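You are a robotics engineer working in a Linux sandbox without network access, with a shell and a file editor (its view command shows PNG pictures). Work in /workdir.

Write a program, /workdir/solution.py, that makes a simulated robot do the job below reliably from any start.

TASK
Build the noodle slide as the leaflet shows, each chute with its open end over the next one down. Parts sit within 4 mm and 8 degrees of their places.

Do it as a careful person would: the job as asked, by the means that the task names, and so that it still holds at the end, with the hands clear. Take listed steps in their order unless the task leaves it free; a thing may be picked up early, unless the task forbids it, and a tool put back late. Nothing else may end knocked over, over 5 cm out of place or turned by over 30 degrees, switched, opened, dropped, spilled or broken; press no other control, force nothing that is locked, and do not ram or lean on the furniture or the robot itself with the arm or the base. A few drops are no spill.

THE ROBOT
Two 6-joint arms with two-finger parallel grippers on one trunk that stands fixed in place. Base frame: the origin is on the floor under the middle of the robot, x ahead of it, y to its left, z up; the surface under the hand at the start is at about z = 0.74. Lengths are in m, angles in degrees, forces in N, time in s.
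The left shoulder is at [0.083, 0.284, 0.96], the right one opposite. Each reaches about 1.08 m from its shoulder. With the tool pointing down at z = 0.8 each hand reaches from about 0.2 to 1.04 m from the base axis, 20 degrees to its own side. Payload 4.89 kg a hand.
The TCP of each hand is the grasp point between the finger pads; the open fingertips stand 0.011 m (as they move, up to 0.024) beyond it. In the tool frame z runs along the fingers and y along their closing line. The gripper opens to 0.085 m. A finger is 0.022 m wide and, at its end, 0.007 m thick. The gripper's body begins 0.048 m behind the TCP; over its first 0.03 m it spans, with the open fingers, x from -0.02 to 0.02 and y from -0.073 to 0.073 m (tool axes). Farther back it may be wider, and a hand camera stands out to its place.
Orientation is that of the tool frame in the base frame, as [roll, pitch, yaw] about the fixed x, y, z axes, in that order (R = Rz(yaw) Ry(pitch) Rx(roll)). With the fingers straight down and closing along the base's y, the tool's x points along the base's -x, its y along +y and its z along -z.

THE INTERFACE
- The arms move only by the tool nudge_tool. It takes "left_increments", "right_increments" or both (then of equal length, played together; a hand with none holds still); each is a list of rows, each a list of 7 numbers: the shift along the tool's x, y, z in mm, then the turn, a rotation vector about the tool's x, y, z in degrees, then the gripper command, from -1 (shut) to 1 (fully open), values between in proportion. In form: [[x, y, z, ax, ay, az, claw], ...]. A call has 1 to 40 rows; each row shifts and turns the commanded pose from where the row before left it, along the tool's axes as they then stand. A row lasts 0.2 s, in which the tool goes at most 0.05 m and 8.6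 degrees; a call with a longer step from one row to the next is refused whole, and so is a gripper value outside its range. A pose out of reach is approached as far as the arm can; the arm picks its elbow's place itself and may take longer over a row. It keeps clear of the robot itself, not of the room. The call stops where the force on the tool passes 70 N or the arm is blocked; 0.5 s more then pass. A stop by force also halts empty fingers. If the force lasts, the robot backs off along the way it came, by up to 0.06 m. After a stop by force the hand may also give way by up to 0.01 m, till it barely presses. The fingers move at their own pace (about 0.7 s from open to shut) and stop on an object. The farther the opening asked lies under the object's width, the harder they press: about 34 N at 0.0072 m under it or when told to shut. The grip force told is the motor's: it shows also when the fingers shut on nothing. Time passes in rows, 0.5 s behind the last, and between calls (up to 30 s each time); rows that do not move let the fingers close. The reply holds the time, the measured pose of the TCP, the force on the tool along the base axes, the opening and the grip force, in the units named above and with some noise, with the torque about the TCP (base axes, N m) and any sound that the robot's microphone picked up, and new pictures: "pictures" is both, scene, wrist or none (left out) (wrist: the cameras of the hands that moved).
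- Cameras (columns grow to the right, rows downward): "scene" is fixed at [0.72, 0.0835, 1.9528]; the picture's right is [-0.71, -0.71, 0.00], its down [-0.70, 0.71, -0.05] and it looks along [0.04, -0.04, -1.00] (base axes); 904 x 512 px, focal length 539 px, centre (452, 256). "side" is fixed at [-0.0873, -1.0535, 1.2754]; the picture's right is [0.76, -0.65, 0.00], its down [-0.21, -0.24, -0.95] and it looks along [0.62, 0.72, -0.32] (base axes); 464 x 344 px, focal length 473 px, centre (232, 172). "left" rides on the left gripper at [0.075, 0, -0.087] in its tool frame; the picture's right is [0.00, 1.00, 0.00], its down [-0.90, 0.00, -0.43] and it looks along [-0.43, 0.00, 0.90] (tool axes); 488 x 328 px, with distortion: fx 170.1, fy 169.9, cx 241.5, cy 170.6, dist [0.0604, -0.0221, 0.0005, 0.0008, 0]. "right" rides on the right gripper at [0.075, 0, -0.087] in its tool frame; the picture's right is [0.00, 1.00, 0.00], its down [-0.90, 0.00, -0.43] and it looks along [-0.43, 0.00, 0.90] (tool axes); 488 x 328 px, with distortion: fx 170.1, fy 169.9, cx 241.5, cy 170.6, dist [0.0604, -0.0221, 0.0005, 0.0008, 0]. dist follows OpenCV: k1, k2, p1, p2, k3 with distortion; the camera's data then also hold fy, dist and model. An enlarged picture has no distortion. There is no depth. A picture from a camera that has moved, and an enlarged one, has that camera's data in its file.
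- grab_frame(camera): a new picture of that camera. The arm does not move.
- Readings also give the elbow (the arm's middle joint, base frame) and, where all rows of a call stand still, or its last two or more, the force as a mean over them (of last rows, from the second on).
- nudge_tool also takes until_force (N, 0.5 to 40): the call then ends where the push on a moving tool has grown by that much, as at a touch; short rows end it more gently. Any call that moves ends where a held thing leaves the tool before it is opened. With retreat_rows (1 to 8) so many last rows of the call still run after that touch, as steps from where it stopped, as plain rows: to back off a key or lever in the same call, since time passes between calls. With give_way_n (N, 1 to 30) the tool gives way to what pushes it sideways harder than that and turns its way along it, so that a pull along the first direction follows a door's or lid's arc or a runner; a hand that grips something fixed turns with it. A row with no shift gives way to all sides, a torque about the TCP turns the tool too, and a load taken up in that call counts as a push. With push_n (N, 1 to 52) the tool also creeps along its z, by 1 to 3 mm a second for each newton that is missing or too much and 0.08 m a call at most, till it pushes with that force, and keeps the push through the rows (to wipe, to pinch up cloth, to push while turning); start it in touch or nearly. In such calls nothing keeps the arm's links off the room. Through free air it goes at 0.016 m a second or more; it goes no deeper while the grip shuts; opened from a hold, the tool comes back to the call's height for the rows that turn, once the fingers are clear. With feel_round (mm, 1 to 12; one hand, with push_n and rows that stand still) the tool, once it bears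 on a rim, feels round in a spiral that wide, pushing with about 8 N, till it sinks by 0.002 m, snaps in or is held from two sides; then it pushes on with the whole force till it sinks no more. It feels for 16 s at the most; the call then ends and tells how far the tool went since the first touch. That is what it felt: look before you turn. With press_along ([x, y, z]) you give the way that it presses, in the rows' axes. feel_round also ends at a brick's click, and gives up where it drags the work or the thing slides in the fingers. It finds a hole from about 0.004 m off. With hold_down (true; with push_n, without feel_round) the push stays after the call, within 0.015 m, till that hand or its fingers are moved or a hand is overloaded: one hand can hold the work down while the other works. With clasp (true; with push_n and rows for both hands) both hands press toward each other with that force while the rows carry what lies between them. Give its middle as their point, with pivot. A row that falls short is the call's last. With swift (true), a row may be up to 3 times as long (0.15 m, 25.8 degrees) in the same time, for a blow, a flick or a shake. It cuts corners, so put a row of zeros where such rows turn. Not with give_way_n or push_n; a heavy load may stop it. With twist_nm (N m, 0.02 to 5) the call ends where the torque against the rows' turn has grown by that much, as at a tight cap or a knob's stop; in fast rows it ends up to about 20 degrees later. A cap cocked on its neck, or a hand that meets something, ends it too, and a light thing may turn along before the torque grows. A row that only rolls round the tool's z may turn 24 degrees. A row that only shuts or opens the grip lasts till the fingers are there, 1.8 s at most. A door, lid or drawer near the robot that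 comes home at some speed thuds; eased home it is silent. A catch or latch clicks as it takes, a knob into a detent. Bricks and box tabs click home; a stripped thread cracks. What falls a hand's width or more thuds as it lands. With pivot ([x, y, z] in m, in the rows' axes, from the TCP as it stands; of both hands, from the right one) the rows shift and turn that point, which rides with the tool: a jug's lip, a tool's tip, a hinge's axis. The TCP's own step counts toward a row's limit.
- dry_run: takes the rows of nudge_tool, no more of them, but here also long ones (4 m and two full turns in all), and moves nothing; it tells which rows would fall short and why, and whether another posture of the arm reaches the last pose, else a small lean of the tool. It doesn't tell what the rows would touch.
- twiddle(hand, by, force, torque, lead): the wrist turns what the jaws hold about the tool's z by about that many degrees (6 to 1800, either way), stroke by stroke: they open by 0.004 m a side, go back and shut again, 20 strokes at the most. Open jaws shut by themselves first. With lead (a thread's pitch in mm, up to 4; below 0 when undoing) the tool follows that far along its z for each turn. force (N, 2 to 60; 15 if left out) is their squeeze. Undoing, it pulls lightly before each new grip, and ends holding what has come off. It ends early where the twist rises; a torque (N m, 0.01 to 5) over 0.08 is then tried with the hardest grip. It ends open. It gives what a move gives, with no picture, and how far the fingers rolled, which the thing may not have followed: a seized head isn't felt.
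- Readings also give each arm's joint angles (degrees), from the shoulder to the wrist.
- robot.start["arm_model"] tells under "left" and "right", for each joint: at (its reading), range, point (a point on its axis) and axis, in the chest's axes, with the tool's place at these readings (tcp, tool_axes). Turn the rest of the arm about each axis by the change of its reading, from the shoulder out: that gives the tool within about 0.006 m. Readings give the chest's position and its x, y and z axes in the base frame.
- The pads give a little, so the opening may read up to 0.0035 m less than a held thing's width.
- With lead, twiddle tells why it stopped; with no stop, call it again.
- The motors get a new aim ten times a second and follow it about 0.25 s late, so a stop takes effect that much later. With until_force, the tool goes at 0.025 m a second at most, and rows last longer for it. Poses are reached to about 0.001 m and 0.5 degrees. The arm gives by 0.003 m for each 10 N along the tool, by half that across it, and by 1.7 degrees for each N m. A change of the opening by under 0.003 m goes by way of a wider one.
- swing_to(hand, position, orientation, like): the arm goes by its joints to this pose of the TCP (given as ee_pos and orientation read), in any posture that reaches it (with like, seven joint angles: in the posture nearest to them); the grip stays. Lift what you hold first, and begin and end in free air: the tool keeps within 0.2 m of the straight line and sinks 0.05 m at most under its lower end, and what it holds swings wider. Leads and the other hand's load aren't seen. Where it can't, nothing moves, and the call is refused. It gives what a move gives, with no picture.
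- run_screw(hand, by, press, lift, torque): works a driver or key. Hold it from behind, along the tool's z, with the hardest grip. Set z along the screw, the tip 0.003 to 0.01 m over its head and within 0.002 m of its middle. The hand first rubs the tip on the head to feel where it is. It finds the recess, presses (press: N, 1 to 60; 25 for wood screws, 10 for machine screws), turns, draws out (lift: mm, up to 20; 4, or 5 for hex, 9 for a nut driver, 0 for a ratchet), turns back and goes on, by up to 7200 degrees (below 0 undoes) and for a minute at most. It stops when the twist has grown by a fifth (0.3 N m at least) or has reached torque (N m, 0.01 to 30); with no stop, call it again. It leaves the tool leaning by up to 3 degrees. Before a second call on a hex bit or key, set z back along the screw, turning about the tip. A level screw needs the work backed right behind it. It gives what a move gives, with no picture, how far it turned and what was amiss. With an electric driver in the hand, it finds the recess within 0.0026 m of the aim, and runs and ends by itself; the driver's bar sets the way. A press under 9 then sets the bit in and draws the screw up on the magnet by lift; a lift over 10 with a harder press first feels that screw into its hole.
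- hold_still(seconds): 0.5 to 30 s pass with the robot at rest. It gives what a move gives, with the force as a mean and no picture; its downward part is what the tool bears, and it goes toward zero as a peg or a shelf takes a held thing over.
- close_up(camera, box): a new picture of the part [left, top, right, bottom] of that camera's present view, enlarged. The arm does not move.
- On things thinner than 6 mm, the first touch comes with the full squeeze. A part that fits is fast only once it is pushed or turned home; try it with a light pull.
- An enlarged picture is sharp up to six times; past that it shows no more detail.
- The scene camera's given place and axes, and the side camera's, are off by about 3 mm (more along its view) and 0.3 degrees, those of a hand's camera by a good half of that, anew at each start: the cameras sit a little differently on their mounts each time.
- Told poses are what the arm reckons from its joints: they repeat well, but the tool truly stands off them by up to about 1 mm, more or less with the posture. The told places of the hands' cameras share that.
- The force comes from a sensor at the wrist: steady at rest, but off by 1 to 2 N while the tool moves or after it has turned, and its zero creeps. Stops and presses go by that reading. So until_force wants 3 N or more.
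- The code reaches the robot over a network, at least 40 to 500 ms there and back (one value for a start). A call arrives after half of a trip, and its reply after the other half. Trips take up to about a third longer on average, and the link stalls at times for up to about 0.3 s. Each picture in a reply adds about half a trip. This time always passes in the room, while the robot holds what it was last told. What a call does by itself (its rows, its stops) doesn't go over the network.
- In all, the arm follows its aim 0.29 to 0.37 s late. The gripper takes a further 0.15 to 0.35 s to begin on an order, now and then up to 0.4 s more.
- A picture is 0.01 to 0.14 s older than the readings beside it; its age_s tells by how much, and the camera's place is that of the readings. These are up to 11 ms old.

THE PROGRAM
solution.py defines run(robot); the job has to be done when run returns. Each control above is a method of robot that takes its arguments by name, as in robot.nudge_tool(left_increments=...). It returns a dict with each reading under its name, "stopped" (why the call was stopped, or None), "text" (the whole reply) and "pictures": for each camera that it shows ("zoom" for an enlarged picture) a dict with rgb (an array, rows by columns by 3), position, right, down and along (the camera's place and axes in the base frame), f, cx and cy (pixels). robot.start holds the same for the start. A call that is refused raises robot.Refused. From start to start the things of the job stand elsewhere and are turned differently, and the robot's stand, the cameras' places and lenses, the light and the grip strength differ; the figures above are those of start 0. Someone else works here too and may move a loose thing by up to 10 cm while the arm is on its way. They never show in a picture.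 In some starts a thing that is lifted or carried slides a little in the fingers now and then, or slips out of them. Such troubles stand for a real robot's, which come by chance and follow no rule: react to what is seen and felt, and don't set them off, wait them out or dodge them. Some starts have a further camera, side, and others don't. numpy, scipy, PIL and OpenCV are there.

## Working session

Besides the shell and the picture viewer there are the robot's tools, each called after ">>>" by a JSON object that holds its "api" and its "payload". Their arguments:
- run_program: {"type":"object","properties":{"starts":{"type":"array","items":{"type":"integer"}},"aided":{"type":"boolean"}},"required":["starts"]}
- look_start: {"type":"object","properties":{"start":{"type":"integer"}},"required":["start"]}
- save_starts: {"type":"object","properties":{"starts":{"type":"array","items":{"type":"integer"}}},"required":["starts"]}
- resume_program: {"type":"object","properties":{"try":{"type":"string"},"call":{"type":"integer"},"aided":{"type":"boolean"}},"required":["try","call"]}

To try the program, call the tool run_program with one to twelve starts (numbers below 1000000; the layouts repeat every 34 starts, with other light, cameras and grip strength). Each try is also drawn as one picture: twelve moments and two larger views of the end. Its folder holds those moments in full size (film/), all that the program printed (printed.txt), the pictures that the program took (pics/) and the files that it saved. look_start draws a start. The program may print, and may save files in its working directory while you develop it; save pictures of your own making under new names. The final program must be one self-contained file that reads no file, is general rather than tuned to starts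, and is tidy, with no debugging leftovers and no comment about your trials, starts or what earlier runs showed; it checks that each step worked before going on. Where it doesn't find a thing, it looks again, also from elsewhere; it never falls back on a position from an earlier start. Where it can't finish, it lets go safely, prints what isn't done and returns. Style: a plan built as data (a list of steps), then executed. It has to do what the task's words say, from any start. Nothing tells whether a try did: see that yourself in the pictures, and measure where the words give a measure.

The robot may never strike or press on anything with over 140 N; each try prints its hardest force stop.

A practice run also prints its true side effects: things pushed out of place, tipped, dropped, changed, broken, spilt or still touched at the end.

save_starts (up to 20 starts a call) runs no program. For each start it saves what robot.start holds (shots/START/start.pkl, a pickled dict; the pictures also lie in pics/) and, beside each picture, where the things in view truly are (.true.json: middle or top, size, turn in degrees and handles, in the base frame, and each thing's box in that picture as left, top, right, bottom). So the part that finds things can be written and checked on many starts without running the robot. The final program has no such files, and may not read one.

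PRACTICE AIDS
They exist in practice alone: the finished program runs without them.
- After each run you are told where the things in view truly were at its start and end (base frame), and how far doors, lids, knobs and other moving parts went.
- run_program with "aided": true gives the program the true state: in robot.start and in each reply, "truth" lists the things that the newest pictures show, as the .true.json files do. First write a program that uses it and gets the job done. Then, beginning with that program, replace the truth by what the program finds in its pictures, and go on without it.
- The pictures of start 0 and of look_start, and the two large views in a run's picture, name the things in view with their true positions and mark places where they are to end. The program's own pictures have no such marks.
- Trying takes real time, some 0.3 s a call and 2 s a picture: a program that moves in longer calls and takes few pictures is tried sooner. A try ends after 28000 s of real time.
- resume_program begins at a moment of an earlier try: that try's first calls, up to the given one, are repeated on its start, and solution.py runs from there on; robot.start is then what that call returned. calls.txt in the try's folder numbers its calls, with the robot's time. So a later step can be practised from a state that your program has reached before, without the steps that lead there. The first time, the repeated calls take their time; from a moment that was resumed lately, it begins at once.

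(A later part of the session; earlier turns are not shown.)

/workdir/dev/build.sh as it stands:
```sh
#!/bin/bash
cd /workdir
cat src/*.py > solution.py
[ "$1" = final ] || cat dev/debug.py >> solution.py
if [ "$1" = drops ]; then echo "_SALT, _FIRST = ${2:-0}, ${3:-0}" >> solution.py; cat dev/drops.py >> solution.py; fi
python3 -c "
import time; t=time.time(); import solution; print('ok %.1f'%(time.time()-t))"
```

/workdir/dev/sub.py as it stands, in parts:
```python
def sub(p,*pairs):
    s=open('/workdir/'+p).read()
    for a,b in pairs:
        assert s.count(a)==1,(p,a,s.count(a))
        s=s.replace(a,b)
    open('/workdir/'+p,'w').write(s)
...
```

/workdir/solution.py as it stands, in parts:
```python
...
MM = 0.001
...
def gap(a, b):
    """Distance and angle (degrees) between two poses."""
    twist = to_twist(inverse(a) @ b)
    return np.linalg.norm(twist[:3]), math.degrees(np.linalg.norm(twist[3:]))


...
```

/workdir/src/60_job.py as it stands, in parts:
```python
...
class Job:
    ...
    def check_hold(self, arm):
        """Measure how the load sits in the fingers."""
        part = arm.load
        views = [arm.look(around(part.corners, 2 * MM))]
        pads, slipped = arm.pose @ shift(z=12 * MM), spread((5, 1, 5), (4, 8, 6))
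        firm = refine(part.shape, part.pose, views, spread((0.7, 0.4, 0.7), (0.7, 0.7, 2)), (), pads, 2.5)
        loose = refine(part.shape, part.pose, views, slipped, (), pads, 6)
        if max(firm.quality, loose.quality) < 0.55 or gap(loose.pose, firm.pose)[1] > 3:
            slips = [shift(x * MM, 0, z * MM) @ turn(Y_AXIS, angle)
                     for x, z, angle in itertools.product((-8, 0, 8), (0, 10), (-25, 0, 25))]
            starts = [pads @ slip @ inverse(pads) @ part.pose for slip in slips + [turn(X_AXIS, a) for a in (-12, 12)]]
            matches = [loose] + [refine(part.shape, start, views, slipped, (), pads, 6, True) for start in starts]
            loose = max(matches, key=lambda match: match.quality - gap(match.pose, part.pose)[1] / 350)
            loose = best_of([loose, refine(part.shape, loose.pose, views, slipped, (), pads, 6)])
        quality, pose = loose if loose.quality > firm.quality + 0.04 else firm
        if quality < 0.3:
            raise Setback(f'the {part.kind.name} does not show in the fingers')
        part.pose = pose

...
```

```bash
cd /workdir/dev; cat > e.py <<'E'
from sub import *
sub('src/60_job.py',("""        quality, pose = loose if loose.quality > firm.quality + 0.04 else firm
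""","""        margin = 0.04 + 0.01 * min(gap(loose.pose, firm.pose)[0] / MM, 8)
        quality, pose = loose if loose.quality > firm.quality + margin else firm
"""))
E
python3 e.py; cd ..; dev/build.sh final; cd dev; timeout 200 python3 t3.py; cd ..; awk 'length>120' solution.py | wc -l; sed -n 1,330p src/60_job.py
```

```text
ok 1.3
965.4 29.1 963.5 yaw -90.3 tilt 0.3 0.03 0 0.043
0 2 False
    [ 39.   89.7   0.   55.7 137.6 133.4] False slant 56 [inf] [ 39.   87.8   0.   53.9 137.6 133.4] [ 42.4  86.7   0.   49.8 135.6 137.4] [-2.3, 11.3, 24.4, 30.0]
    [ 34.6  88.5   0.   38.8 120.1 157.9] False slant 56 [inf] [ 34.6  86.8   0.   37.1 120.1 157.9] [ 36.7  86.    0.   35.6 118.5 159.5] [-5.0, 6.7, 17.9, 28.6]
1 10 False
    [ 38.6  60.2  86.  185.4 133.8  41.4] True slant 56 [2.6] [ 38.6  57.2  87.  183.3 133.8  41.4] [ 43.2  53.1  92.5 180.9 136.6  46.7] [-2.2, 11.8, 25.7, 30.0]
    [ 41.5  62.6  66.6 129.9 146.   90.3] True slant 56 [2.6] [ 41.5  60.2  67.  127.9 146.   90.3] [ 46.   59.5  63.7 117.2 145.7  98.3] [-2.2, 11.8, 25.7, 30.0]
    [ 39.8  81.5  17.   63.8 137.1 134.4] True slant 56 [inf] [ 39.8  79.8  16.4  61.6 137.1 134.4] [ 43.2  86.5   0.   49.  135.1 138.4] [-2.2, 11.6, 24.9, 30.0]
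    [ 35.3  88.4   0.   38.5 119.6 158.4] False slant 56 [inf] [ 35.3  86.7   0.   36.8 119.6 158.4] [ 37.4  86.    0.   35.3 118.  160. ] [-4.7, 7.2, 18.6, 29.4]
    [ 29.3  88.2   0.   32.9 100.5 173.9] False slant 56 [inf] [ 29.3  86.5   0.   31.2 100.5 173.9] [ 30.   85.9   0.   30.5  99.9 174.3] [-6.5, 4.7, 15.4, 25.6]
    [  22.6   88.1    0.    32.6   81.1 -172.9] False slant 56 [inf] [  22.6   86.5    0.    31.    81.1 -172.9] [  22.    85.8    0.    30.3   81.7 -173.3] [-6.3, -2.9, -1.8, 5.5]
    [  16.2   88.3    0.    37.6   62.1 -158.1] False slant 56 [inf] [  16.2   86.6    0.    35.8   62.1 -158.1] [  14.2   85.8    0.    34.4   63.7 -159.5] [-14.0, -12.4, -10.7, -1.4]
    [  11.    69.7   41.    73.5   44.7 -135.9] True slant 56 [3.1] [  11.    67.8   40.7   71.3   44.7 -135.9] [   7.5   73.4   26.4   59.9   46.9 -139.7] [-11.3, -9.0, -1.7, 3.9]
    [ 18.2  56.8 101.9 212.3  70.5 -12.8] True slant 56 [2.6] [ 18.2  53.3 103.1 209.9  70.5 -12.8] [ 15.3  48.  114.4 215.4  68.2 -14.6] [-2.2, 11.8, 25.7, 30.0]
    [ 29.9  57.9  98.3 210.9 104.8  11.3] True slant 56 [2.6] [ 29.9  54.6  99.4 208.6 104.8  11.3] [ 32.   49.6 109.4 213.4 106.5  12.6] [-2.2, 11.8, 25.7, 30.0]
2 12 False
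3 12 False
4 12 False
5 12 False
6 6 False
23 fourth peg 1.3786982248520712
    [  7.8  75.9  16.3 107.   62.3 -76.2] True slant 31 [4.3] [  7.8  75.8  12.4 103.1  62.3 -76.2] [  5.5  66.5  25.5 105.8  61.7 -78.7] [17.9, 25.3, 30.0, 30.0]
    [  7.8  75.9  15.9 106.6  62.5 -76.1] True slant 31 [inf] [  7.8  76.   11.9 102.6  62.5 -76.1] [  5.5  66.7  25.  105.3  61.9 -78.5] [17.5, 26.5, 30.0, 30.0]
26 second peg 5.0
    [-0.3 69.5 20.1 89.4 45.2 89.7] True slant 45 [5.] [-0.3 70.1 15.  84.9 45.2 89.7] [-3.7 68.8 12.9 78.1 45.3 84.9] [11.0, 24.5, 30.0, 30.0]
    [-0.4 69.7 19.9 89.  45.  89.2] True slant 45 [5.3] [-0.4 70.3 14.8 84.5 45.  89.2] [-3.8 69.2 12.2 77.5 45.1 84.4] [11.0, 24.3, 30.0, 30.0]
0


# ---------------------------------------------------------------- the plan

Step = collections.namedtuple('Step', 'number kind site facing', defaults=[0])

PLAN = [  # the leaflet's steps; facing is the turn of a chute's open end or the nozzle on the base
    Step(2, WHEEL, 'forks'),
    Step(2, CUP, 'ring'),
    Step(3, LONG_POST, 'first peg'),
    Step(3, LONG_POST, 'second peg'),
    Step(3, LONG_POST, 'third peg'),
    Step(3, LONG_POST, 'fourth peg'),
    Step(3, SHORT_POST, 'fifth peg'),
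    Step(4, LONG_POST, 'first peg'),
    Step(4, LONG_POST, 'second peg'),
    Step(4, SHORT_POST, 'first peg'),
    Step(4, SHORT_POST, 'third peg'),
    Step(5, CHUTE, 'fifth peg', 180),
    Step(6, CHUTE, 'fourth peg', -90),
    Step(7, CHUTE, 'third peg'),
    Step(8, CHUTE, 'second peg'),
    Step(9, SPOUT, 'first peg')]

KINDS = list(dict.fromkeys(step.kind for step in PLAN))
PEG = Shape(peg(0, 0, 0, DARK))
PATIENCE = 6  # attempts in a row that may end without the slide growing

Match = collections.namedtuple('Match', 'quality pose')


def steps_under(step):
    return [s for s in PLAN[:PLAN.index(step)] if s.site == step.site]


def seat_of(step):
    """The pose that the leaflet gives a step's part, in the frame of the base."""
    height = sum(s.kind.height for s in steps_under(step))
    return shift(*np.multiply(SITES[step.site], MM) + height * Z_AXIS) @ turn(Z_AXIS, step.facing)


def faces_of(things):
    return [carry(thing.pose, thing.shape.faces) for thing in things]


def around(points, margin):
    """Corners of the box that holds the points with a margin."""
    return np.array(list(itertools.product(*zip(points.min(0) - margin, points.max(0) + margin))))


def levelled(pose, height=None):
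    yaw = math.degrees(math.atan2(pose[1, 0] - pose[0, 1], pose[0, 0] + pose[1, 1]))
    return shift(*pose[:2, 3], pose[2, 3] if height is None else height) @ turn(Z_AXIS, yaw)


def refine(shape, pose, views, loose, screens=(), frame=None, reach=5.0, spin=False):
    """Agreement and pose after a fit; with spin, the turn of a post's square peg is searched for too."""
    start = pose
    pose = fit(shape, pose, views, loose, frame, screens, reach)
    if spin and shape in (LONG_POST.shape, SHORT_POST.shape):
        twist = max((turn(Z_AXIS, angle) for angle in range(-45, 45, 5)),
                    key=lambda twist: agreement(shape, pose @ twist, views, screens))
        pose = fit(shape, pose @ twist, views, loose, frame, screens, 1.5, prior=start @ twist)
    return Match(agreement(shape, pose, views, screens), pose)


def best_of(matches):
    return max(matches, key=lambda match: match.quality)


class Job:
    """What is known of the table, and the actions that build the slide."""

    def __init__(self, robot):
        self.robot = robot
        self.arms = [Arm(robot, 'left'), Arm(robot, 'right')]
        self.table = self.base = self.leaflet = self.overview = None
        self.loose, self.built, self.stands = [], {}, []
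        self.banned = []
        self.scene_mount = np.eye(4)

    # ------------------------------------------------------------ what stands where

    def things(self, without=None):
        """Everything on the table."""
        things = [self.base, self.leaflet, *self.loose, *self.built.values()]
        things += [] if without and without.kind is WHEEL else self.stands
        return [t for t in things if t and t is not without and t.carrier not in self.arms]

    def curtains(self, without):
        """Copies of the built chutes and of loose parts that rest high up. They fill the room under
        these, out of which nothing can be lifted."""
        roofs = [thing for thing in self.things(without) if thing.kind is CHUTE or thing in self.loose]
        return [Thing(roof.kind, shift(z=-drop) @ roof.pose) for roof in roofs
                for drop in np.arange(0.03, roof.corners[:, 2].min() - TABLE, 0.03)]

    def is_roofed(self, part):
        return Obstacles(self.curtains(part)).distance(carry(part.pose, part.shape.cloud)) < 3 * MM

    def obstacles_without(self, part):
        return Obstacles(self.things(part) + self.curtains(part))

    def is_reachable(self, part, obstacles):
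        """Whether a part could be carried to a free spot if there were only these obstacles."""
        chooser = Chooser(self.arms, self.arms, lambda _: obstacles, self.is_bare, careful=False)
        return chooser.relayed(part, None, self.free_spots()) is not None

    def screens(self, without):
        return faces_of(t for t in self.things(without) if t not in self.stands)

    def slide(self):
        """The base with what is built on it, and the faces of the other things."""
        members = [(BASE.shape, np.eye(4))] + [(part.shape, part.local) for part in self.built.values()]
        return Assembly(members), faces_of(t for t in self.things() if t in self.loose or t is self.leaflet)

    def to_do(self):
        return [step for step in PLAN if step not in self.built]

    def missing(self, kind):
        return sum(step.kind is kind for step in self.to_do()) - sum(part.kind is kind for part in self.loose)

    def place_of(self, step):
        return self.base.pose @ seat_of(step)

    def on_base(self, point):
        x, y, _ = carry(inverse(self.base.pose), point) / MM
        return abs(x) < 155 and abs(y) < 107

    def level_at(self, point):
        """The height of what a thing at that point lies on."""
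        return TABLE + (15 if self.on_base(point) else 2) * MM

    def is_bare(self, points):
        """Whether the table showed bare under each point."""
        under = self.overview.pixels(points * (1, 1, 0) + TABLE * Z_AXIS)
        inside = ((points[..., :2] > self.table[0] + 0.015) & (points[..., :2] < self.table[1] - 0.015)).all(-1)
        return inside & (self.overview.lookup(self.overview.labels, under, OTHER) == WOOD)

    def free_spots(self):
        """Places on the bare table where a part can be set down."""
        (near, right), (_, left) = self.table
        grid = np.array(list(itertools.product(np.arange(near, 1.02, 0.02), np.arange(right, left, 0.02), [TABLE])))
        return grid[self.is_bare(grid[:, None] + np.r_[circle(25, 0, count=12), circle(12, 0, count=6)] * MM).all(1)]

    # ------------------------------------------------------------ moving

    def travel(self, arm, goal):
        """Bring an arm to a pose by a clear way, with the other arm out of the way."""
        for other in self.arms:
            if other is not arm and goal is not arm.rest:
                self.park(other)
        stops = route(arm, Obstacles(self.things()), goal)
        if stops is None:
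            raise Setback(f'there is no clear way for the {arm.side} arm')
        poses = []
        for leg in zip(stops, stops[1:]):
            if np.abs(leg[1] - leg[0]).max() > 0.05:
                poses += [arm.linkage.place(joints)[0] for joints in sweep(arm, leg, 29 * MM, 7)]
                poses.append(poses[-1])
        arm.follow(poses, pause=2)

    def park(self, arm):
        if gap(arm.pose, arm.rest)[0] > 0.03:
            self.travel(arm, arm.rest)

    def arm_near(self, point):
        return self.arms[int(point[1] < 0)]

    def lookout(self, arm, point, distance, spin):
        """A pose from which a hand looks at a point, with its wrist spun by about so much; or None."""
        heading = math.degrees(math.atan2(*(point - arm.linkage.root)[1::-1]))
        obstacles = Obstacles(self.things())
        for farther, lean, more in itertools.product((0, 0.04, 0.08, 0.12), (15, 30, 45), (0, 20, -20)):
            pose = shift(*point) @ pointing(heading, lean) @ turn(Z_AXIS, spin + more) @ shift(z=-distance - farther)
            if arm.linkage.solve(pose)[0][2] > 25 and obstacles.allow(arm, pose, arm.opening, 20 * MM, arm.load):
                return pose
        return None

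    def views_of(self, arm, point, distance, spins, cuts=(None,)):
        """Pictures from several sides of a point; cuts are the sets of points to take a picture of."""
        for spin in spins:
            pose = self.lookout(arm, point, distance, spin)
            if pose is not None:
                self.travel(arm, pose)
                yield from (arm.look(points, past_load=True) for points in cuts)

    def views_round(self, arm, part, count=2, margin=10 * MM):
        """Close pictures of a part from several sides."""
        views = self.views_of(arm, part.middle, 0.08 + margin, (80, -80, 0, 150), [around(part.corners, margin)])
        return list(itertools.islice(views, count))

    # ------------------------------------------------------------ surveying the table

    def scene_view(self, zoom=3):
        """The scene camera's picture, stitched from close-ups of the table."""
        whole = self.robot.grab_frame(camera='scene')['pictures']['scene']
        plain = View(whole)
        table = plain.paint(np.zeros_like(plain.blind), [oblong(580, 1200, -720, 720, 760) * MM])
        columns, rows = (np.linspace(0, size, zoom + 1).round().astype(int).tolist() for size in plain.size)
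        boxes = [[left, top, right, bottom] for left, right in zip(columns, columns[1:])
                 for top, bottom in zip(rows, rows[1:]) if table[top:bottom, left:right].mean() > 0.02]
        tiles = [self.robot.close_up(camera='scene', box=box)['pictures']['zoom'] for box in boxes]
        view = View(stitch(whole, tiles, zoom), self.scene_mount)
        view.balance(FOREGROUND)
        return view

    def survey(self):
        """Look over the whole table with the arms drawn back, and account for every part."""
        for arm in self.arms:
            self.park(arm)
            arm.opening = FULL_OPENING
        view = self.overview = self.scene_view()
        self.loose = [part for part in self.loose if self.on_base(part.middle) or self.shows(part, view)]
        self.find_fixtures(view)
        if all(arm.calibrated for arm in self.arms):
            self.audit()
        else:
            self.calibrate()
        self.search()

    def find_fixtures(self, view):
        """Find the table, the leaflet and the base."""
        self.table = find_table(view)
        for arm in self.arms:
            arm.wall = self.table[1, 1]
        self.find_leaflet([view])
        if self.base and self.follow_base([view]):
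            return
        pose = find_large(view, BASE, self.table)
        if pose is None:
            raise Setback('the base is not to be seen')
        self.base = self.base or Thing(BASE, pose)
        self.base.pose = levelled(pose, TABLE)

    def find_leaflet(self, views):
        """Search the whole table for the leaflet, then its far half alone."""
        for view, nearest in itertools.product(views, (self.table[0, 0], self.table[:, 0].mean())):
            pose = find_large(view, LEAFLET, np.array([(nearest, self.table[0, 1]), self.table[1]]))
            if pose is not None:
                self.leaflet = Thing(LEAFLET, pose)
                return

    def follow_base(self, views):
        """Fit the slide near its known pose; tells whether it is there."""
        shape, screens = self.slide()
        firm, loose = (refine(shape, levelled(self.base.pose, TABLE), views,
                              spread((mm, mm, 0.2), (0.02, 0.02, mm / 4)), screens, reach=mm + 1.5) for mm in (1, 7))
        quality, pose = loose if loose.quality > firm.quality + 0.05 else firm
        if quality > 0.35:
            self.base.pose = pose
        return quality > 0.35

    def calibrate(self):
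        """Learn how the cameras sit and tint, from looks at the base from several sides."""
        quarters = [carry(self.base.pose, oblong(x - 60, x + 60, y - 50, y + 50, 20) * MM)
                    for x in (-95, 95) for y in (-55, 55)]
        loose, screens = spread((10, 10, 0.2), (0.02, 0.02, 2)), self.screens(self.base)
        for arm in self.arms:
            views = list(self.views_of(arm, self.base.middle, 0.13, (-110, 0, 110), [None] + quarters))
            wide = views[::1 + len(quarters)]
            if not views:
                raise Setback(f'the {arm.side} arm cannot look at the base')
            arm.gains = np.median([view.balance(FOREGROUND) for view in wide], axis=0)
            for view in views:
                view.develop(arm.gains)
            pose = fit(BASE.shape, self.base.pose, wide, loose, screens=screens, reach=14)
            for reach in (6, 2):
                pose = fit(BASE.shape, pose, views, loose, screens=screens, reach=reach, prior=self.base.pose,
                           mount_loose=spread((2, 2, 3), 0.2))
            if agreement(BASE.shape, pose, views, screens) < 0.45:
                raise Setback(f'the {arm.side} camera does not show the base where it should be')
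            self.base.pose, arm.mount, arm.calibrated = pose, views[0].mount, True
            self.find_leaflet([] if self.leaflet else wide)
        view = self.overview
        fit(BASE.shape, self.base.pose, [view], spread(0.01, 0.001), reach=14, mount_loose=spread((3, 3, 5), 0.3))
        self.scene_mount = view.mount
        self.find_fixtures(view)

    def shows(self, part, view):
        """Whether a picture shows a part where it is thought to be."""
        quality, pose = refine(part.shape, part.pose, [view], spread((3, 3, 0.3), (0.3, 0.3, 3)), self.screens(part),
                               reach=3)
        return quality > 0.33 and gap(pose, part.pose)[0] < 5 * MM

    def sits(self, part, views):
        """Whether close pictures show a part on the seat that its pose names."""
        quality, pose = refine(part.shape, part.pose, views, spread((1.5, 1.5, 3), (1.5, 1.5, 3)), self.screens(part),
                               reach=4)
        distance, angle = gap(pose, part.pose)
        return quality > 0.42 and distance < 3.8 * MM and angle < 6

    def audit(self):
        """Check the built parts and whatever else is on the base. A part that has left its seat counts as
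        loose again, and one that has come to sit on the next seat as built."""
        for step, part in reversed(list(self.built.items())):
            covered = any(step in steps_under(other) for other in self.built)
            if not covered and not self.shows(part, self.overview):
                views = self.views_round(self.arm_near(part.middle), part)
                if views and not self.sits(part, views):
                    self.loosen(step)
        for part in [part for part in self.loose if self.on_base(part.middle)]:
            self.examine(part)
        for step in self.to_do()[:1]:
            part = Thing(step.kind, self.place_of(step))
            if self.missing(step.kind) and self.sits(part, self.views_round(self.arm_near(part.middle), part)):
                self.record(step, part)

    def loosen(self, step):
        part = self.built.pop(step)
        part.ride_on(None)
        self.loose.append(part)
        return part

    def record(self, step, part):
        self.loose = [other for other in self.loose if other is not part]
        part.carrier, part.local = self.base, seat_of(step)
        self.built[step] = part

    def add_parts(self, view, least=0.27, refuted=()):
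        """Add the missing parts that a view shows with at least that quality; returns those open to doubt."""
        known, doubtful = np.zeros_like(view.blind), []
        for thing in self.things():
            if thing is not self.base and thing not in self.stands:
                view.paint(known, thing.shape.hulls, thing.pose)
        found = find_parts(view, [kind for kind in KINDS if self.missing(kind)], self.table,
                           cv2.dilate(known, np.ones((5, 5))), self.level_at,
                           faces_of([*self.loose, *self.built.values()]))
        for quality, kind, pose in sorted(found, key=lambda entry: -entry[0]):
            part = Thing(kind, pose)
            others = Obstacles([*self.loose, *self.built.values()])
```

```bash
cd /workdir; sed -n 330,762p src/60_job.py
```

```text
            others = Obstacles([*self.loose, *self.built.values()])
            overlap = (others.tree.query(carry(pose, kind.shape.cloud))[0] < 4 * MM).mean()
            tried = any(other.kind is kind and math.dist(other.middle, part.middle) < 15 * MM for other in refuted)
            if quality > least and self.missing(kind) and overlap < 0.25 and not tried:
                self.loose.append(part)
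                if quality < 0.4 or upset(pose) or self.on_base(part.middle) or view is not self.overview:
                    doubtful.append(part)
        return doubtful

    def close_views(self):
        """Pictures from the hands, of the base and then of the whole table."""
        (near, right), (_, left) = self.table
        places = itertools.product((near + 0.1, near + 0.38), np.linspace(right + 0.13, left - 0.13, 5), [TABLE])
        yield from self.views_of(self.arm_near(self.base.middle), self.base.middle, 0.16, (0, 110, -110))
        for place in map(np.array, places):
            arm = self.arm_near(place)
            yield from self.views_of(arm, place, 0.16, (0, 120 * arm.linkage.sign))

    def search(self):
        """Find the missing parts, in the scene camera's picture or else from close by."""
        refuted, views = [], itertools.chain([self.overview], self.close_views())
        while any(map(self.missing, KINDS)) and (view := next(views, None)):
            for _ in range(3):
                doubtful = self.add_parts(view, 0.1 + 0.03 * len(refuted), refuted)
                failed = [part for part in doubtful if not self.examine(part)]
                refuted += failed
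                if not failed:
                    break

    # ------------------------------------------------------------ measuring a loose part

    def lookalikes(self, view, part):
        """A mask of where a view cannot tell a part's colours from those of other things."""
        mask = view.blind.copy()
        for other in self.things(part):
            if other.kind.colours == part.kind.colours and other not in self.stands:
                view.paint(mask, other.shape.hulls, other.pose)
        return mask

    def pin_down(self, part, views, starts):
        """The best match for a part in views from several sides: near some poses, or else however it lies."""
        def match(start):
            quality, pose = refine(part.shape, start, views, spread(10, 15), screens, reach=8, spin=True)
            return Match(quality * exposure(part.shape, pose, views, screens), pose)

        screens = self.screens(part)
        best = best_of(map(match, starts))
        if best.quality < 0.65:
            masks = [self.lookalikes(view, part) for view in views]
            best = best_of([best, *map(match, poses_anyhow(part.shape, part.middle, views, masks))])
        return best

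    def settle(self, part, match):
        """Take a good match for a part's pose, or else count the part as missing; tells which."""
        if match.quality > 0.4:
            part.pose, part.inspected = match.pose, True
        else:
            self.loose.remove(part)
        return part in self.loose

    def examine(self, part):
        """Go and look all round a part whose pose is in doubt; tells whether it is there."""
        views = self.views_round(self.arm_near(part.middle), part, 3, 30 * MM)
        part.inspected = True
        return not views or self.settle(part, self.pin_down(part, views, [part.pose]))

    def inspect(self, arm, part):
        """Measure a part from where the hand is; the pictures that it took, or None if the part has gone."""
        screens, view = self.screens(part), arm.look(around(part.corners, 8 * MM))
        _, _, guess = explain(view, [part.kind], view.pixels(part.middle), np.ones_like(view.blind),
                              self.lookalikes(view, part), self.level_at(part.middle), screens)
        starts, views = [part.pose] + ([] if guess is None else [guess]), [view]
        standing, leaning = (spread((8, 8, 3), (tilt, tilt, 10)) for tilt in (0.15, 5))
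        quality, pose = best_of(refine(part.shape, start, views, standing if tilt_of(start) < 2 else leaning, screens,
                                       spin=True) for start in starts)
        match = Match(quality * exposure(part.shape, pose, views, screens), pose)
        if quality > 0.25 and (match.quality < 0.55 or tilt_of(pose) > 2):
            views += self.views_round(arm, part)
            match = self.pin_down(part, views, [pose] + starts)
        return views if self.settle(part, match) else None

    # ------------------------------------------------------------ taking a part

    def choose(self, parts, goals, arms, spots):
        """The next carry for one of the parts: to a goal if one can be made, else to one of the spots."""
        parts = [part for part in parts if not self.is_roofed(part)]
        for careful in (True, False):
            chooser = Chooser(arms, self.arms, self.obstacles_without, self.is_bare, self.banned, careful)
            plan = None if goals is None else chooser.direct(parts, goals)
            plan = plan or next(filter(None, (chooser.relayed(part, goals, spots) for part in parts)), None)
            if plan:
                return plan
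        return None

    def fetch(self, plan, goals, spots):
        """Go to the part of a planned carry and take it up; the carry as it then stands, or None."""
        arm, part = plan.arm, plan.part
        arm.opening = plan.grip.opening
        self.travel(arm, part.pose @ plan.grip.pose @ BACKED_OFF)
        views = self.inspect(arm, part)
        if views is None:
            self.add_parts(arm.look())
            if self.missing(part.kind):
                raise Setback(f'a {part.kind.name} is not where it was')
        plan = views and self.choose([part], goals, [arm], spots)
        if plan:
            self.take(arm, part, plan.grip, views)
        return plan

    def take(self, arm, part, grip, views):
        """Come down round a part, looking on the way, shut the fingers and lift it."""
        tool, name = part.pose @ grip.pose, part.kind.name
        self.banned.append(tool)
        arm.opening = grip.opening
        self.travel(arm, tool @ BACKED_OFF)
        arm.way_out = arm.pose
        screens, tilt = self.screens(part), 0.15 if tilt_of(part.pose) < 1 else 3
        for back, stride in ((40, 8), (6, 4), (0, 2)):
            if arm.follow([part.pose @ grip.pose @ shift(z=-back * MM)], stride * MM, 2, until_force=6):
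                raise Setback(f'the fingers met something near the {name}')
            if back:
                views = views + [arm.look(part.corners)]
                pose = fit(part.shape, part.pose, views, spread(3, (tilt, tilt, 3)), screens=screens, reach=3)
                if agreement(part.shape, pose, views[-1:], screens) < 0.3:
                    raise Setback(f'the {name} is not between the fingers')
                part.pose = pose
        arm.set_opening(0)
        if abs(arm.width - grip.width) > 6 * MM or arm.width < 0.8 * MM:
            raise Setback(f'the fingers did not shut on the {name} as they should')
        if part.kind is WHEEL and not self.stands:
            self.stands.append(Thing(WHEEL, part.pose))
        part.ride_on(arm)
        part.local = shift(y=-(part.local @ grip.pose)[1, 3]) @ part.local
        arm.load, arm.grip, arm.way_out = part, grip, None
        self.lift(arm)
        self.banned.pop()

    def lift(self, arm):
        """Raise the load straight up, off its seat and out from among what stands close round it."""
        obstacles, part = Obstacles(self.things()), arm.load
        poses = [shift(z=part.kind.depth + rise * MM) @ arm.pose for rise in range(15, 200, 10)]
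        clear = (pose for pose in poses if obstacles.allow(arm, pose, arm.width, 6 * MM, part))
        if arm.follow([next(clear, poses[0])], 5 * MM, until_force=20):
            raise Setback(f'the {part.kind.name} is caught on something')

    # ------------------------------------------------------------ placing a part

    def check_hold(self, arm):
        """Measure how the load sits in the fingers."""
        part = arm.load
        views = [arm.look(around(part.corners, 2 * MM))]
        pads, slipped = arm.pose @ shift(z=12 * MM), spread((5, 1, 5), (4, 8, 6))
        firm = refine(part.shape, part.pose, views, spread((0.7, 0.4, 0.7), (0.7, 0.7, 2)), (), pads, 2.5)
        loose = refine(part.shape, part.pose, views, slipped, (), pads, 6)
        if max(firm.quality, loose.quality) < 0.55 or gap(loose.pose, firm.pose)[1] > 3:
            slips = [shift(x * MM, 0, z * MM) @ turn(Y_AXIS, angle)
                     for x, z, angle in itertools.product((-8, 0, 8), (0, 10), (-25, 0, 25))]
            starts = [pads @ slip @ inverse(pads) @ part.pose for slip in slips + [turn(X_AXIS, a) for a in (-12, 12)]]
            matches = [loose] + [refine(part.shape, start, views, slipped, (), pads, 6, True) for start in starts]
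            loose = max(matches, key=lambda match: match.quality - gap(match.pose, part.pose)[1] / 350)
            loose = best_of([loose, refine(part.shape, loose.pose, views, slipped, (), pads, 6)])
        margin = 0.04 + 0.01 * min(gap(loose.pose, firm.pose)[0] / MM, 8)
        quality, pose = loose if loose.quality > firm.quality + margin else firm
        if quality < 0.3:
            raise Setback(f'the {part.kind.name} does not show in the fingers')
        part.pose = pose

    def handiest(self, arm, goals):
        """The goal that the load can best be brought to as it is held, or None."""
        part = arm.load
        tools = goals @ inverse(part.local)
        costs = awkwardness(arm, tools, part.kind.depth + 15 * MM) + swing_cost(arm, arm.linkage.solve(tools)[0])
        obstacles = self.obstacles_without(part)
        for k in np.argsort(costs)[:np.isfinite(costs).sum()]:
            if all(obstacles.allow(arm, tools[k] @ shift(z=-back * MM), arm.grip.opening, MM, floor=TABLE)
                   for back in (0, 25, 50, 75)):
                return goals[k]
        return None

    def goal_on(self, arm, seat):
        goal = self.handiest(arm, seat @ arm.load.kind.twins)
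        if goal is None:
            raise Setback(f'the {arm.load.kind.name} cannot be put in place as it is held')
        return goal

    def viewpoint(self, arm, goal):
        """A pose near a goal from which the camera sees the seat past the load."""
        part = arm.load
        tool = goal @ inverse(part.local)
        marks = carry(goal, np.r_[circle(9, 12, count=8), circle(15, 0, count=8)] * MM)
        held = carry(inverse(arm.eye), np.r_[Gripper.at(arm.width).faces, carry(part.local, part.shape.faces)])
        others = faces_of(t for t in (*self.built.values(), self.leaflet)
                          if t and np.linalg.norm(t.pose[:2, 3] - goal[:2, 3]) > 10 * MM)
        others = np.concatenate(others + [held[:0]])
        options = []
        for rise, aside, heading in itertools.product((18, 35, 55), (15, 30, 45, 65), range(0, 360, 30)):
            offset = carry(turn(Z_AXIS, heading), np.array([aside, 0, rise]) * MM)
            pose = shift(*offset) @ shift(z=part.kind.depth) @ tool
            seen = carry(inverse(pose @ arm.eye), marks)
            lost = hidden(seen, np.concatenate([held, carry(inverse(pose @ arm.eye), others)]))
            lost |= (np.abs(seen[:, :2]) > seen[:, 2:] * (1.2, 0.85)).any(1)
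            options.append((300 * lost.mean() + aside + 0.7 * rise, len(options), pose))
        obstacles = Obstacles(self.things())
        for *_, pose in sorted(options):
            if obstacles.allow(arm, pose, arm.width, 10 * MM, part):
                return pose
        raise Setback(f'there is no room to bring the {part.kind.name} near its place')

    def measure_seat(self, arm, step):
        """The pose that a step's part is to take, as this hand's camera sees it."""
        if not self.follow_base([arm.look(past_load=True)]):
            raise Setback('the base is not where it was')
        seat, under = self.place_of(step), steps_under(step)
        if step.site not in PEGS:
            return seat
        views = [arm.look(carry(seat, around(PEG.corners, 14 * MM)), past_load=True)]
        if not under:
            return fit(PEG, seat, views, spread((0.7, 0.7, 0.01), 0.01), screens=self.screens(self.base), reach=2)
        post = self.built[under[-1]]
        quality, pose = refine(post.shape, post.pose, views, spread((1.5, 1.5, 0.02), (0.1, 0.1, 2)),
                               self.screens(post), reach=3)
        if quality < 0.3:
            raise Setback(f'the post on the {step.site} does not show')
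        top = levelled(pose @ shift(z=post.kind.height)) @ turn(Z_AXIS, step.facing)
        return between(top, shift(*(top - seat)[:3, 3]) @ seat, 0.6)

    def lower(self, arm, goal, depth):
        """Bring the load straight down to a pose, gently; how far short of it the load stopped."""
        tool = goal @ inverse(arm.load.local)
        if not any(arm.follow([shift(z=depth + above * MM) @ tool], 4 * MM, 2, until_force=5) for above in (8, 4, 1.5)):
            for force in (5, 8):
                arm.follow([shift(z=-1 * MM) @ tool], 1.5 * MM, 2, until_force=force)
                if not 2 * MM < arm.load.pose[2, 3] - goal[2, 3] < depth - 3 * MM:
                    break
        return arm.load.pose[2, 3] - goal[2, 3]

    def release(self, arm):
        """Open the fingers and draw the hand back."""
        arm.load.ride_on(None)
        arm.load, arm.way_out = None, arm.pose @ BACKED_OFF
        self.withdraw(arm)

    def withdraw(self, arm):
        arm.set_opening(min(max(arm.opening, arm.width + 12 * MM * (arm.opening == 0)), FULL_OPENING))
        way_out, arm.way_out = arm.way_out, None
        arm.follow([between(arm.pose, way_out, 0.4)], 6 * MM, 0)
        arm.follow([way_out], 12 * MM, 2)

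    def mount(self, arm, step):
        """Put the load on its seat, and see that it sits there."""
        part, depth = arm.load, arm.load.kind.depth
        self.banned.append(self.goal_on(arm, self.place_of(step)) @ inverse(part.local))
        twists = [turn(Z_AXIS, angle) for angle in (10, -10, 22, -22, 35, -35) if part.kind.height]
        shifts = [shift(*offset * MM) for offset in circle(2, 0, count=6)]
        for trials in ([np.eye(4)], [np.eye(4), *twists[:2]], shifts + twists[2:]):
            self.travel(arm, self.viewpoint(arm, self.goal_on(arm, self.place_of(step))))
            seat = self.measure_seat(arm, step)
            self.check_hold(arm)
            goal = self.goal_on(arm, seat)
            above = shift(z=depth + 15 * MM) @ goal @ inverse(part.local)
            self.travel(arm, above)
            if any(self.lower(arm, goal @ trial, depth) < 2.8 * MM for trial in trials):
                self.banned.pop()
                self.release(arm)
                part.pose = seat
                return self.confirm(arm, step, part)
            arm.follow([above], 5 * MM)
        raise Setback(f'the {part.kind.name} does not go onto the {step.site}')

    def confirm(self, arm, step, part):
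        """Count a part as built if pictures show it on its seat."""
        views = [arm.look(around(part.corners, 4 * MM))]
        if not self.sits(part, views) and not self.sits(part, views + self.views_round(arm, part)):
            raise Setback(f'the {part.kind.name} does not sit on the {step.site}')
        self.record(step, part)

    def set_down(self, arm, stage):
        """Put the load on the bare table."""
        part = arm.load
        self.travel(arm, shift(z=30 * MM) @ stage @ inverse(part.local))
        self.check_hold(arm)
        if self.lower(arm, stage, 0) > 5 * MM:
            raise Setback(f'the {part.kind.name} met something on its way down')
        self.release(arm)
        part.pose = shift(z=TABLE - carry(stage, part.shape.corners)[:, 2].min()) @ stage

    # ------------------------------------------------------------ the steps

    def do(self, step):
        """Carry a part to the step's place, by way of the table where one grip will not do."""
        for _ in range(8):
            parts = [part for part in self.loose if part.kind is step.kind]
            if not parts:
                raise Setback(f'no {step.kind.name} is to be seen')
            goals, spots = self.place_of(step) @ step.kind.twins, self.free_spots()
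            plan = self.choose(parts, goals, self.arms, spots)
            if plan is None and not self.make_room(parts, Thing(step.kind, goals[0])):
                raise Setback(f'no grip is free on a {step.kind.name}')
            if plan and (plan := self.fetch(plan, goals, spots)):
                if plan.stage is None:
                    return self.mount(plan.arm, step)
                self.set_down(plan.arm, plan.stage)
        raise Setback(f'no {step.kind.name} could be brought to the {step.site}')

    def make_room(self, parts, *places):
        """Look at wanted parts from close by, or else move away a loose part that is near them or the places;
        tells whether either was done."""
        for part in parts:
            if not part.inspected:
                self.examine(part)
                return True
        wanted = np.concatenate([thing.corners for thing in (*parts, *places)])
        gaps = {part: Obstacles([part]).distance(wanted) for part in self.loose if part not in parts}
        return any(self.move_aside(part) for part in sorted(gaps, key=gaps.get) if gaps[part] < 0.07)

    def take_down(self, part):
        """Take off the part that was built last, if the slide shuts in a loose one; tells whether it was done."""
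        fixed = [thing for thing in self.things(part) if not thing.kind.grips or thing.kind is WHEEL]
        if not self.built or not self.is_reachable(part, Obstacles(fixed)):
            return False
        step = list(self.built)[-1]
        top = self.loosen(step)
        moved = self.move_aside(top)
        if not moved and top in self.loose:
            self.record(step, top)
        return moved

    def whole_slide(self):
        """What is fixed or built, with the parts that are still to come."""
        standing = [thing for thing in self.things() if thing not in self.loose + self.stands]
        return Obstacles(standing + [Thing(step.kind, self.place_of(step)) for step in self.to_do()[:-1]])

    def clear_round_slide(self):
        """Move out the loose parts that lie on the base or that the growing slide would shut in."""
        slide = self.whole_slide()
        chooser = Chooser(self.arms, self.arms, lambda _: slide, self.is_bare)
        for part in sorted(self.loose, key=lambda part: -part.middle[2]):
            if part.kind is not WHEEL and (self.on_base(part.middle) or not chooser.is_handy(part)):
                self.dig_out(part)

    def dig_out(self, part):
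        """Move a part aside, after whatever shuts it in."""
        for _ in PLAN:
            if self.move_aside(part) or part not in self.loose:
                return
            shut_in = self.is_roofed(part) or not self.is_reachable(part, self.obstacles_without(part))
            if not (shut_in and (self.make_room([part]) or self.take_down(part))):
                return

    def move_aside(self, part):
        """Put a part on a spot as open as can be reached; tells whether a way was found to do so."""
        spots = self.free_spots()
        approaches = spots[:, None] - np.outer((0, 0.05, 0.1), X_AXIS)
        room = np.minimum(self.whole_slide().tree.query(approaches)[0].min(1) - 0.03,
                          Obstacles(self.loose).tree.query(spots)[0])
        for wide in (spots[room > least] for least in (0.06, 0.05, 0.035, 0.015)):
            plan = part in self.loose and part.kind is not WHEEL and self.choose([part], None, self.arms, wide)
            if plan and (plan := self.fetch(plan, None, wide)):
                self.set_down(plan.arm, plan.stage)
                return True
        return False

    def resting_poses(self, part):
        """Sets of poses from which a part could be let down: on its stand, or on a free spot, upright or as it
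        hangs; higher ones for a hand that reaches lower than the part."""
        yield from (stand.pose @ WHEEL.twins for stand in self.stands if part.kind is WHEEL)
        spots = sorted(self.free_spots(), key=lambda spot: math.dist(spot, part.middle))
        chooser = Chooser((), (), self.obstacles_without, self.is_bare)
        for height, rest in itertools.product((0, HOVER, 40 * MM), (part.kind.rests[0], part.pose)):
            low = carry(rest, part.shape.corners)[:, 2].min() - height
            centred = shift(*-carry(rest, part.shape.middle)[:2], -low) @ rest
            for spot in spots[::3]:
                stages = [shift(*spot) @ spin @ centred for spin in turns(Z_AXIS, 30)]
                yield np.reshape([stage for stage in stages if chooser.fits_at(part, stage)], (-1, 4, 4))

    def put_away(self, arm):
        """Get rid of the load gently: on a free spot if it can be brought to one, else where it is."""
        part = arm.load
        try:
            self.lift(arm)
            stages = (self.handiest(arm, poses) for poses in self.resting_poses(part) if len(poses))
            for stage in itertools.islice((stage for stage in stages if stage is not None), 1):
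                self.travel(arm, shift(z=50 * MM) @ stage @ inverse(part.local))
        except Setback as setback:
            if not arm.holds():
                raise
            print('Setback:', setback)
        arm.follow([shift(z=TABLE - 20 * MM - part.corners[:, 2].min()) @ arm.pose], 3 * MM, 2, until_force=4)
        self.release(arm)

    def free_hands(self):
        """After a setback, set down what is held and draw the hands out from among the parts."""
        for arm in self.arms:
            if arm.load and arm.holds():
                self.put_away(arm)
            elif arm.load:
                self.loose.remove(arm.load)
                arm.load = None
                arm.follow([shift(z=20 * MM) @ arm.pose], 6 * MM)
            elif arm.way_out is not None:
                self.withdraw(arm)

    def attempt(self):
        """Take stock and build what is left; tells whether the slide was found complete."""
        self.free_hands()
        self.survey()
        if not self.to_do():
            return True
        self.clear_round_slide()
        for step in self.to_do():
            self.do(step)
        return False


def guarded(action, *arguments):
    """The result of an action, or None if it ran into trouble."""
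    try:
        return action(*arguments)
    except Exception as trouble:
        print(f'{type(trouble).__name__}: {trouble}')
        return None


def run(robot):
    job = Job(robot)
    most, vain = 0, 0
    while vain < PATIENCE and not guarded(job.attempt):
        most, vain = (len(job.built), 0) if len(job.built) > most else (most, vain + 1)
    guarded(job.free_hands)
    for arm in job.arms:
        guarded(job.park, arm)
    if job.to_do():
        print('Not done:', ', '.join(f'{step.kind.name} on the {step.site}' for step in job.to_do()))
```

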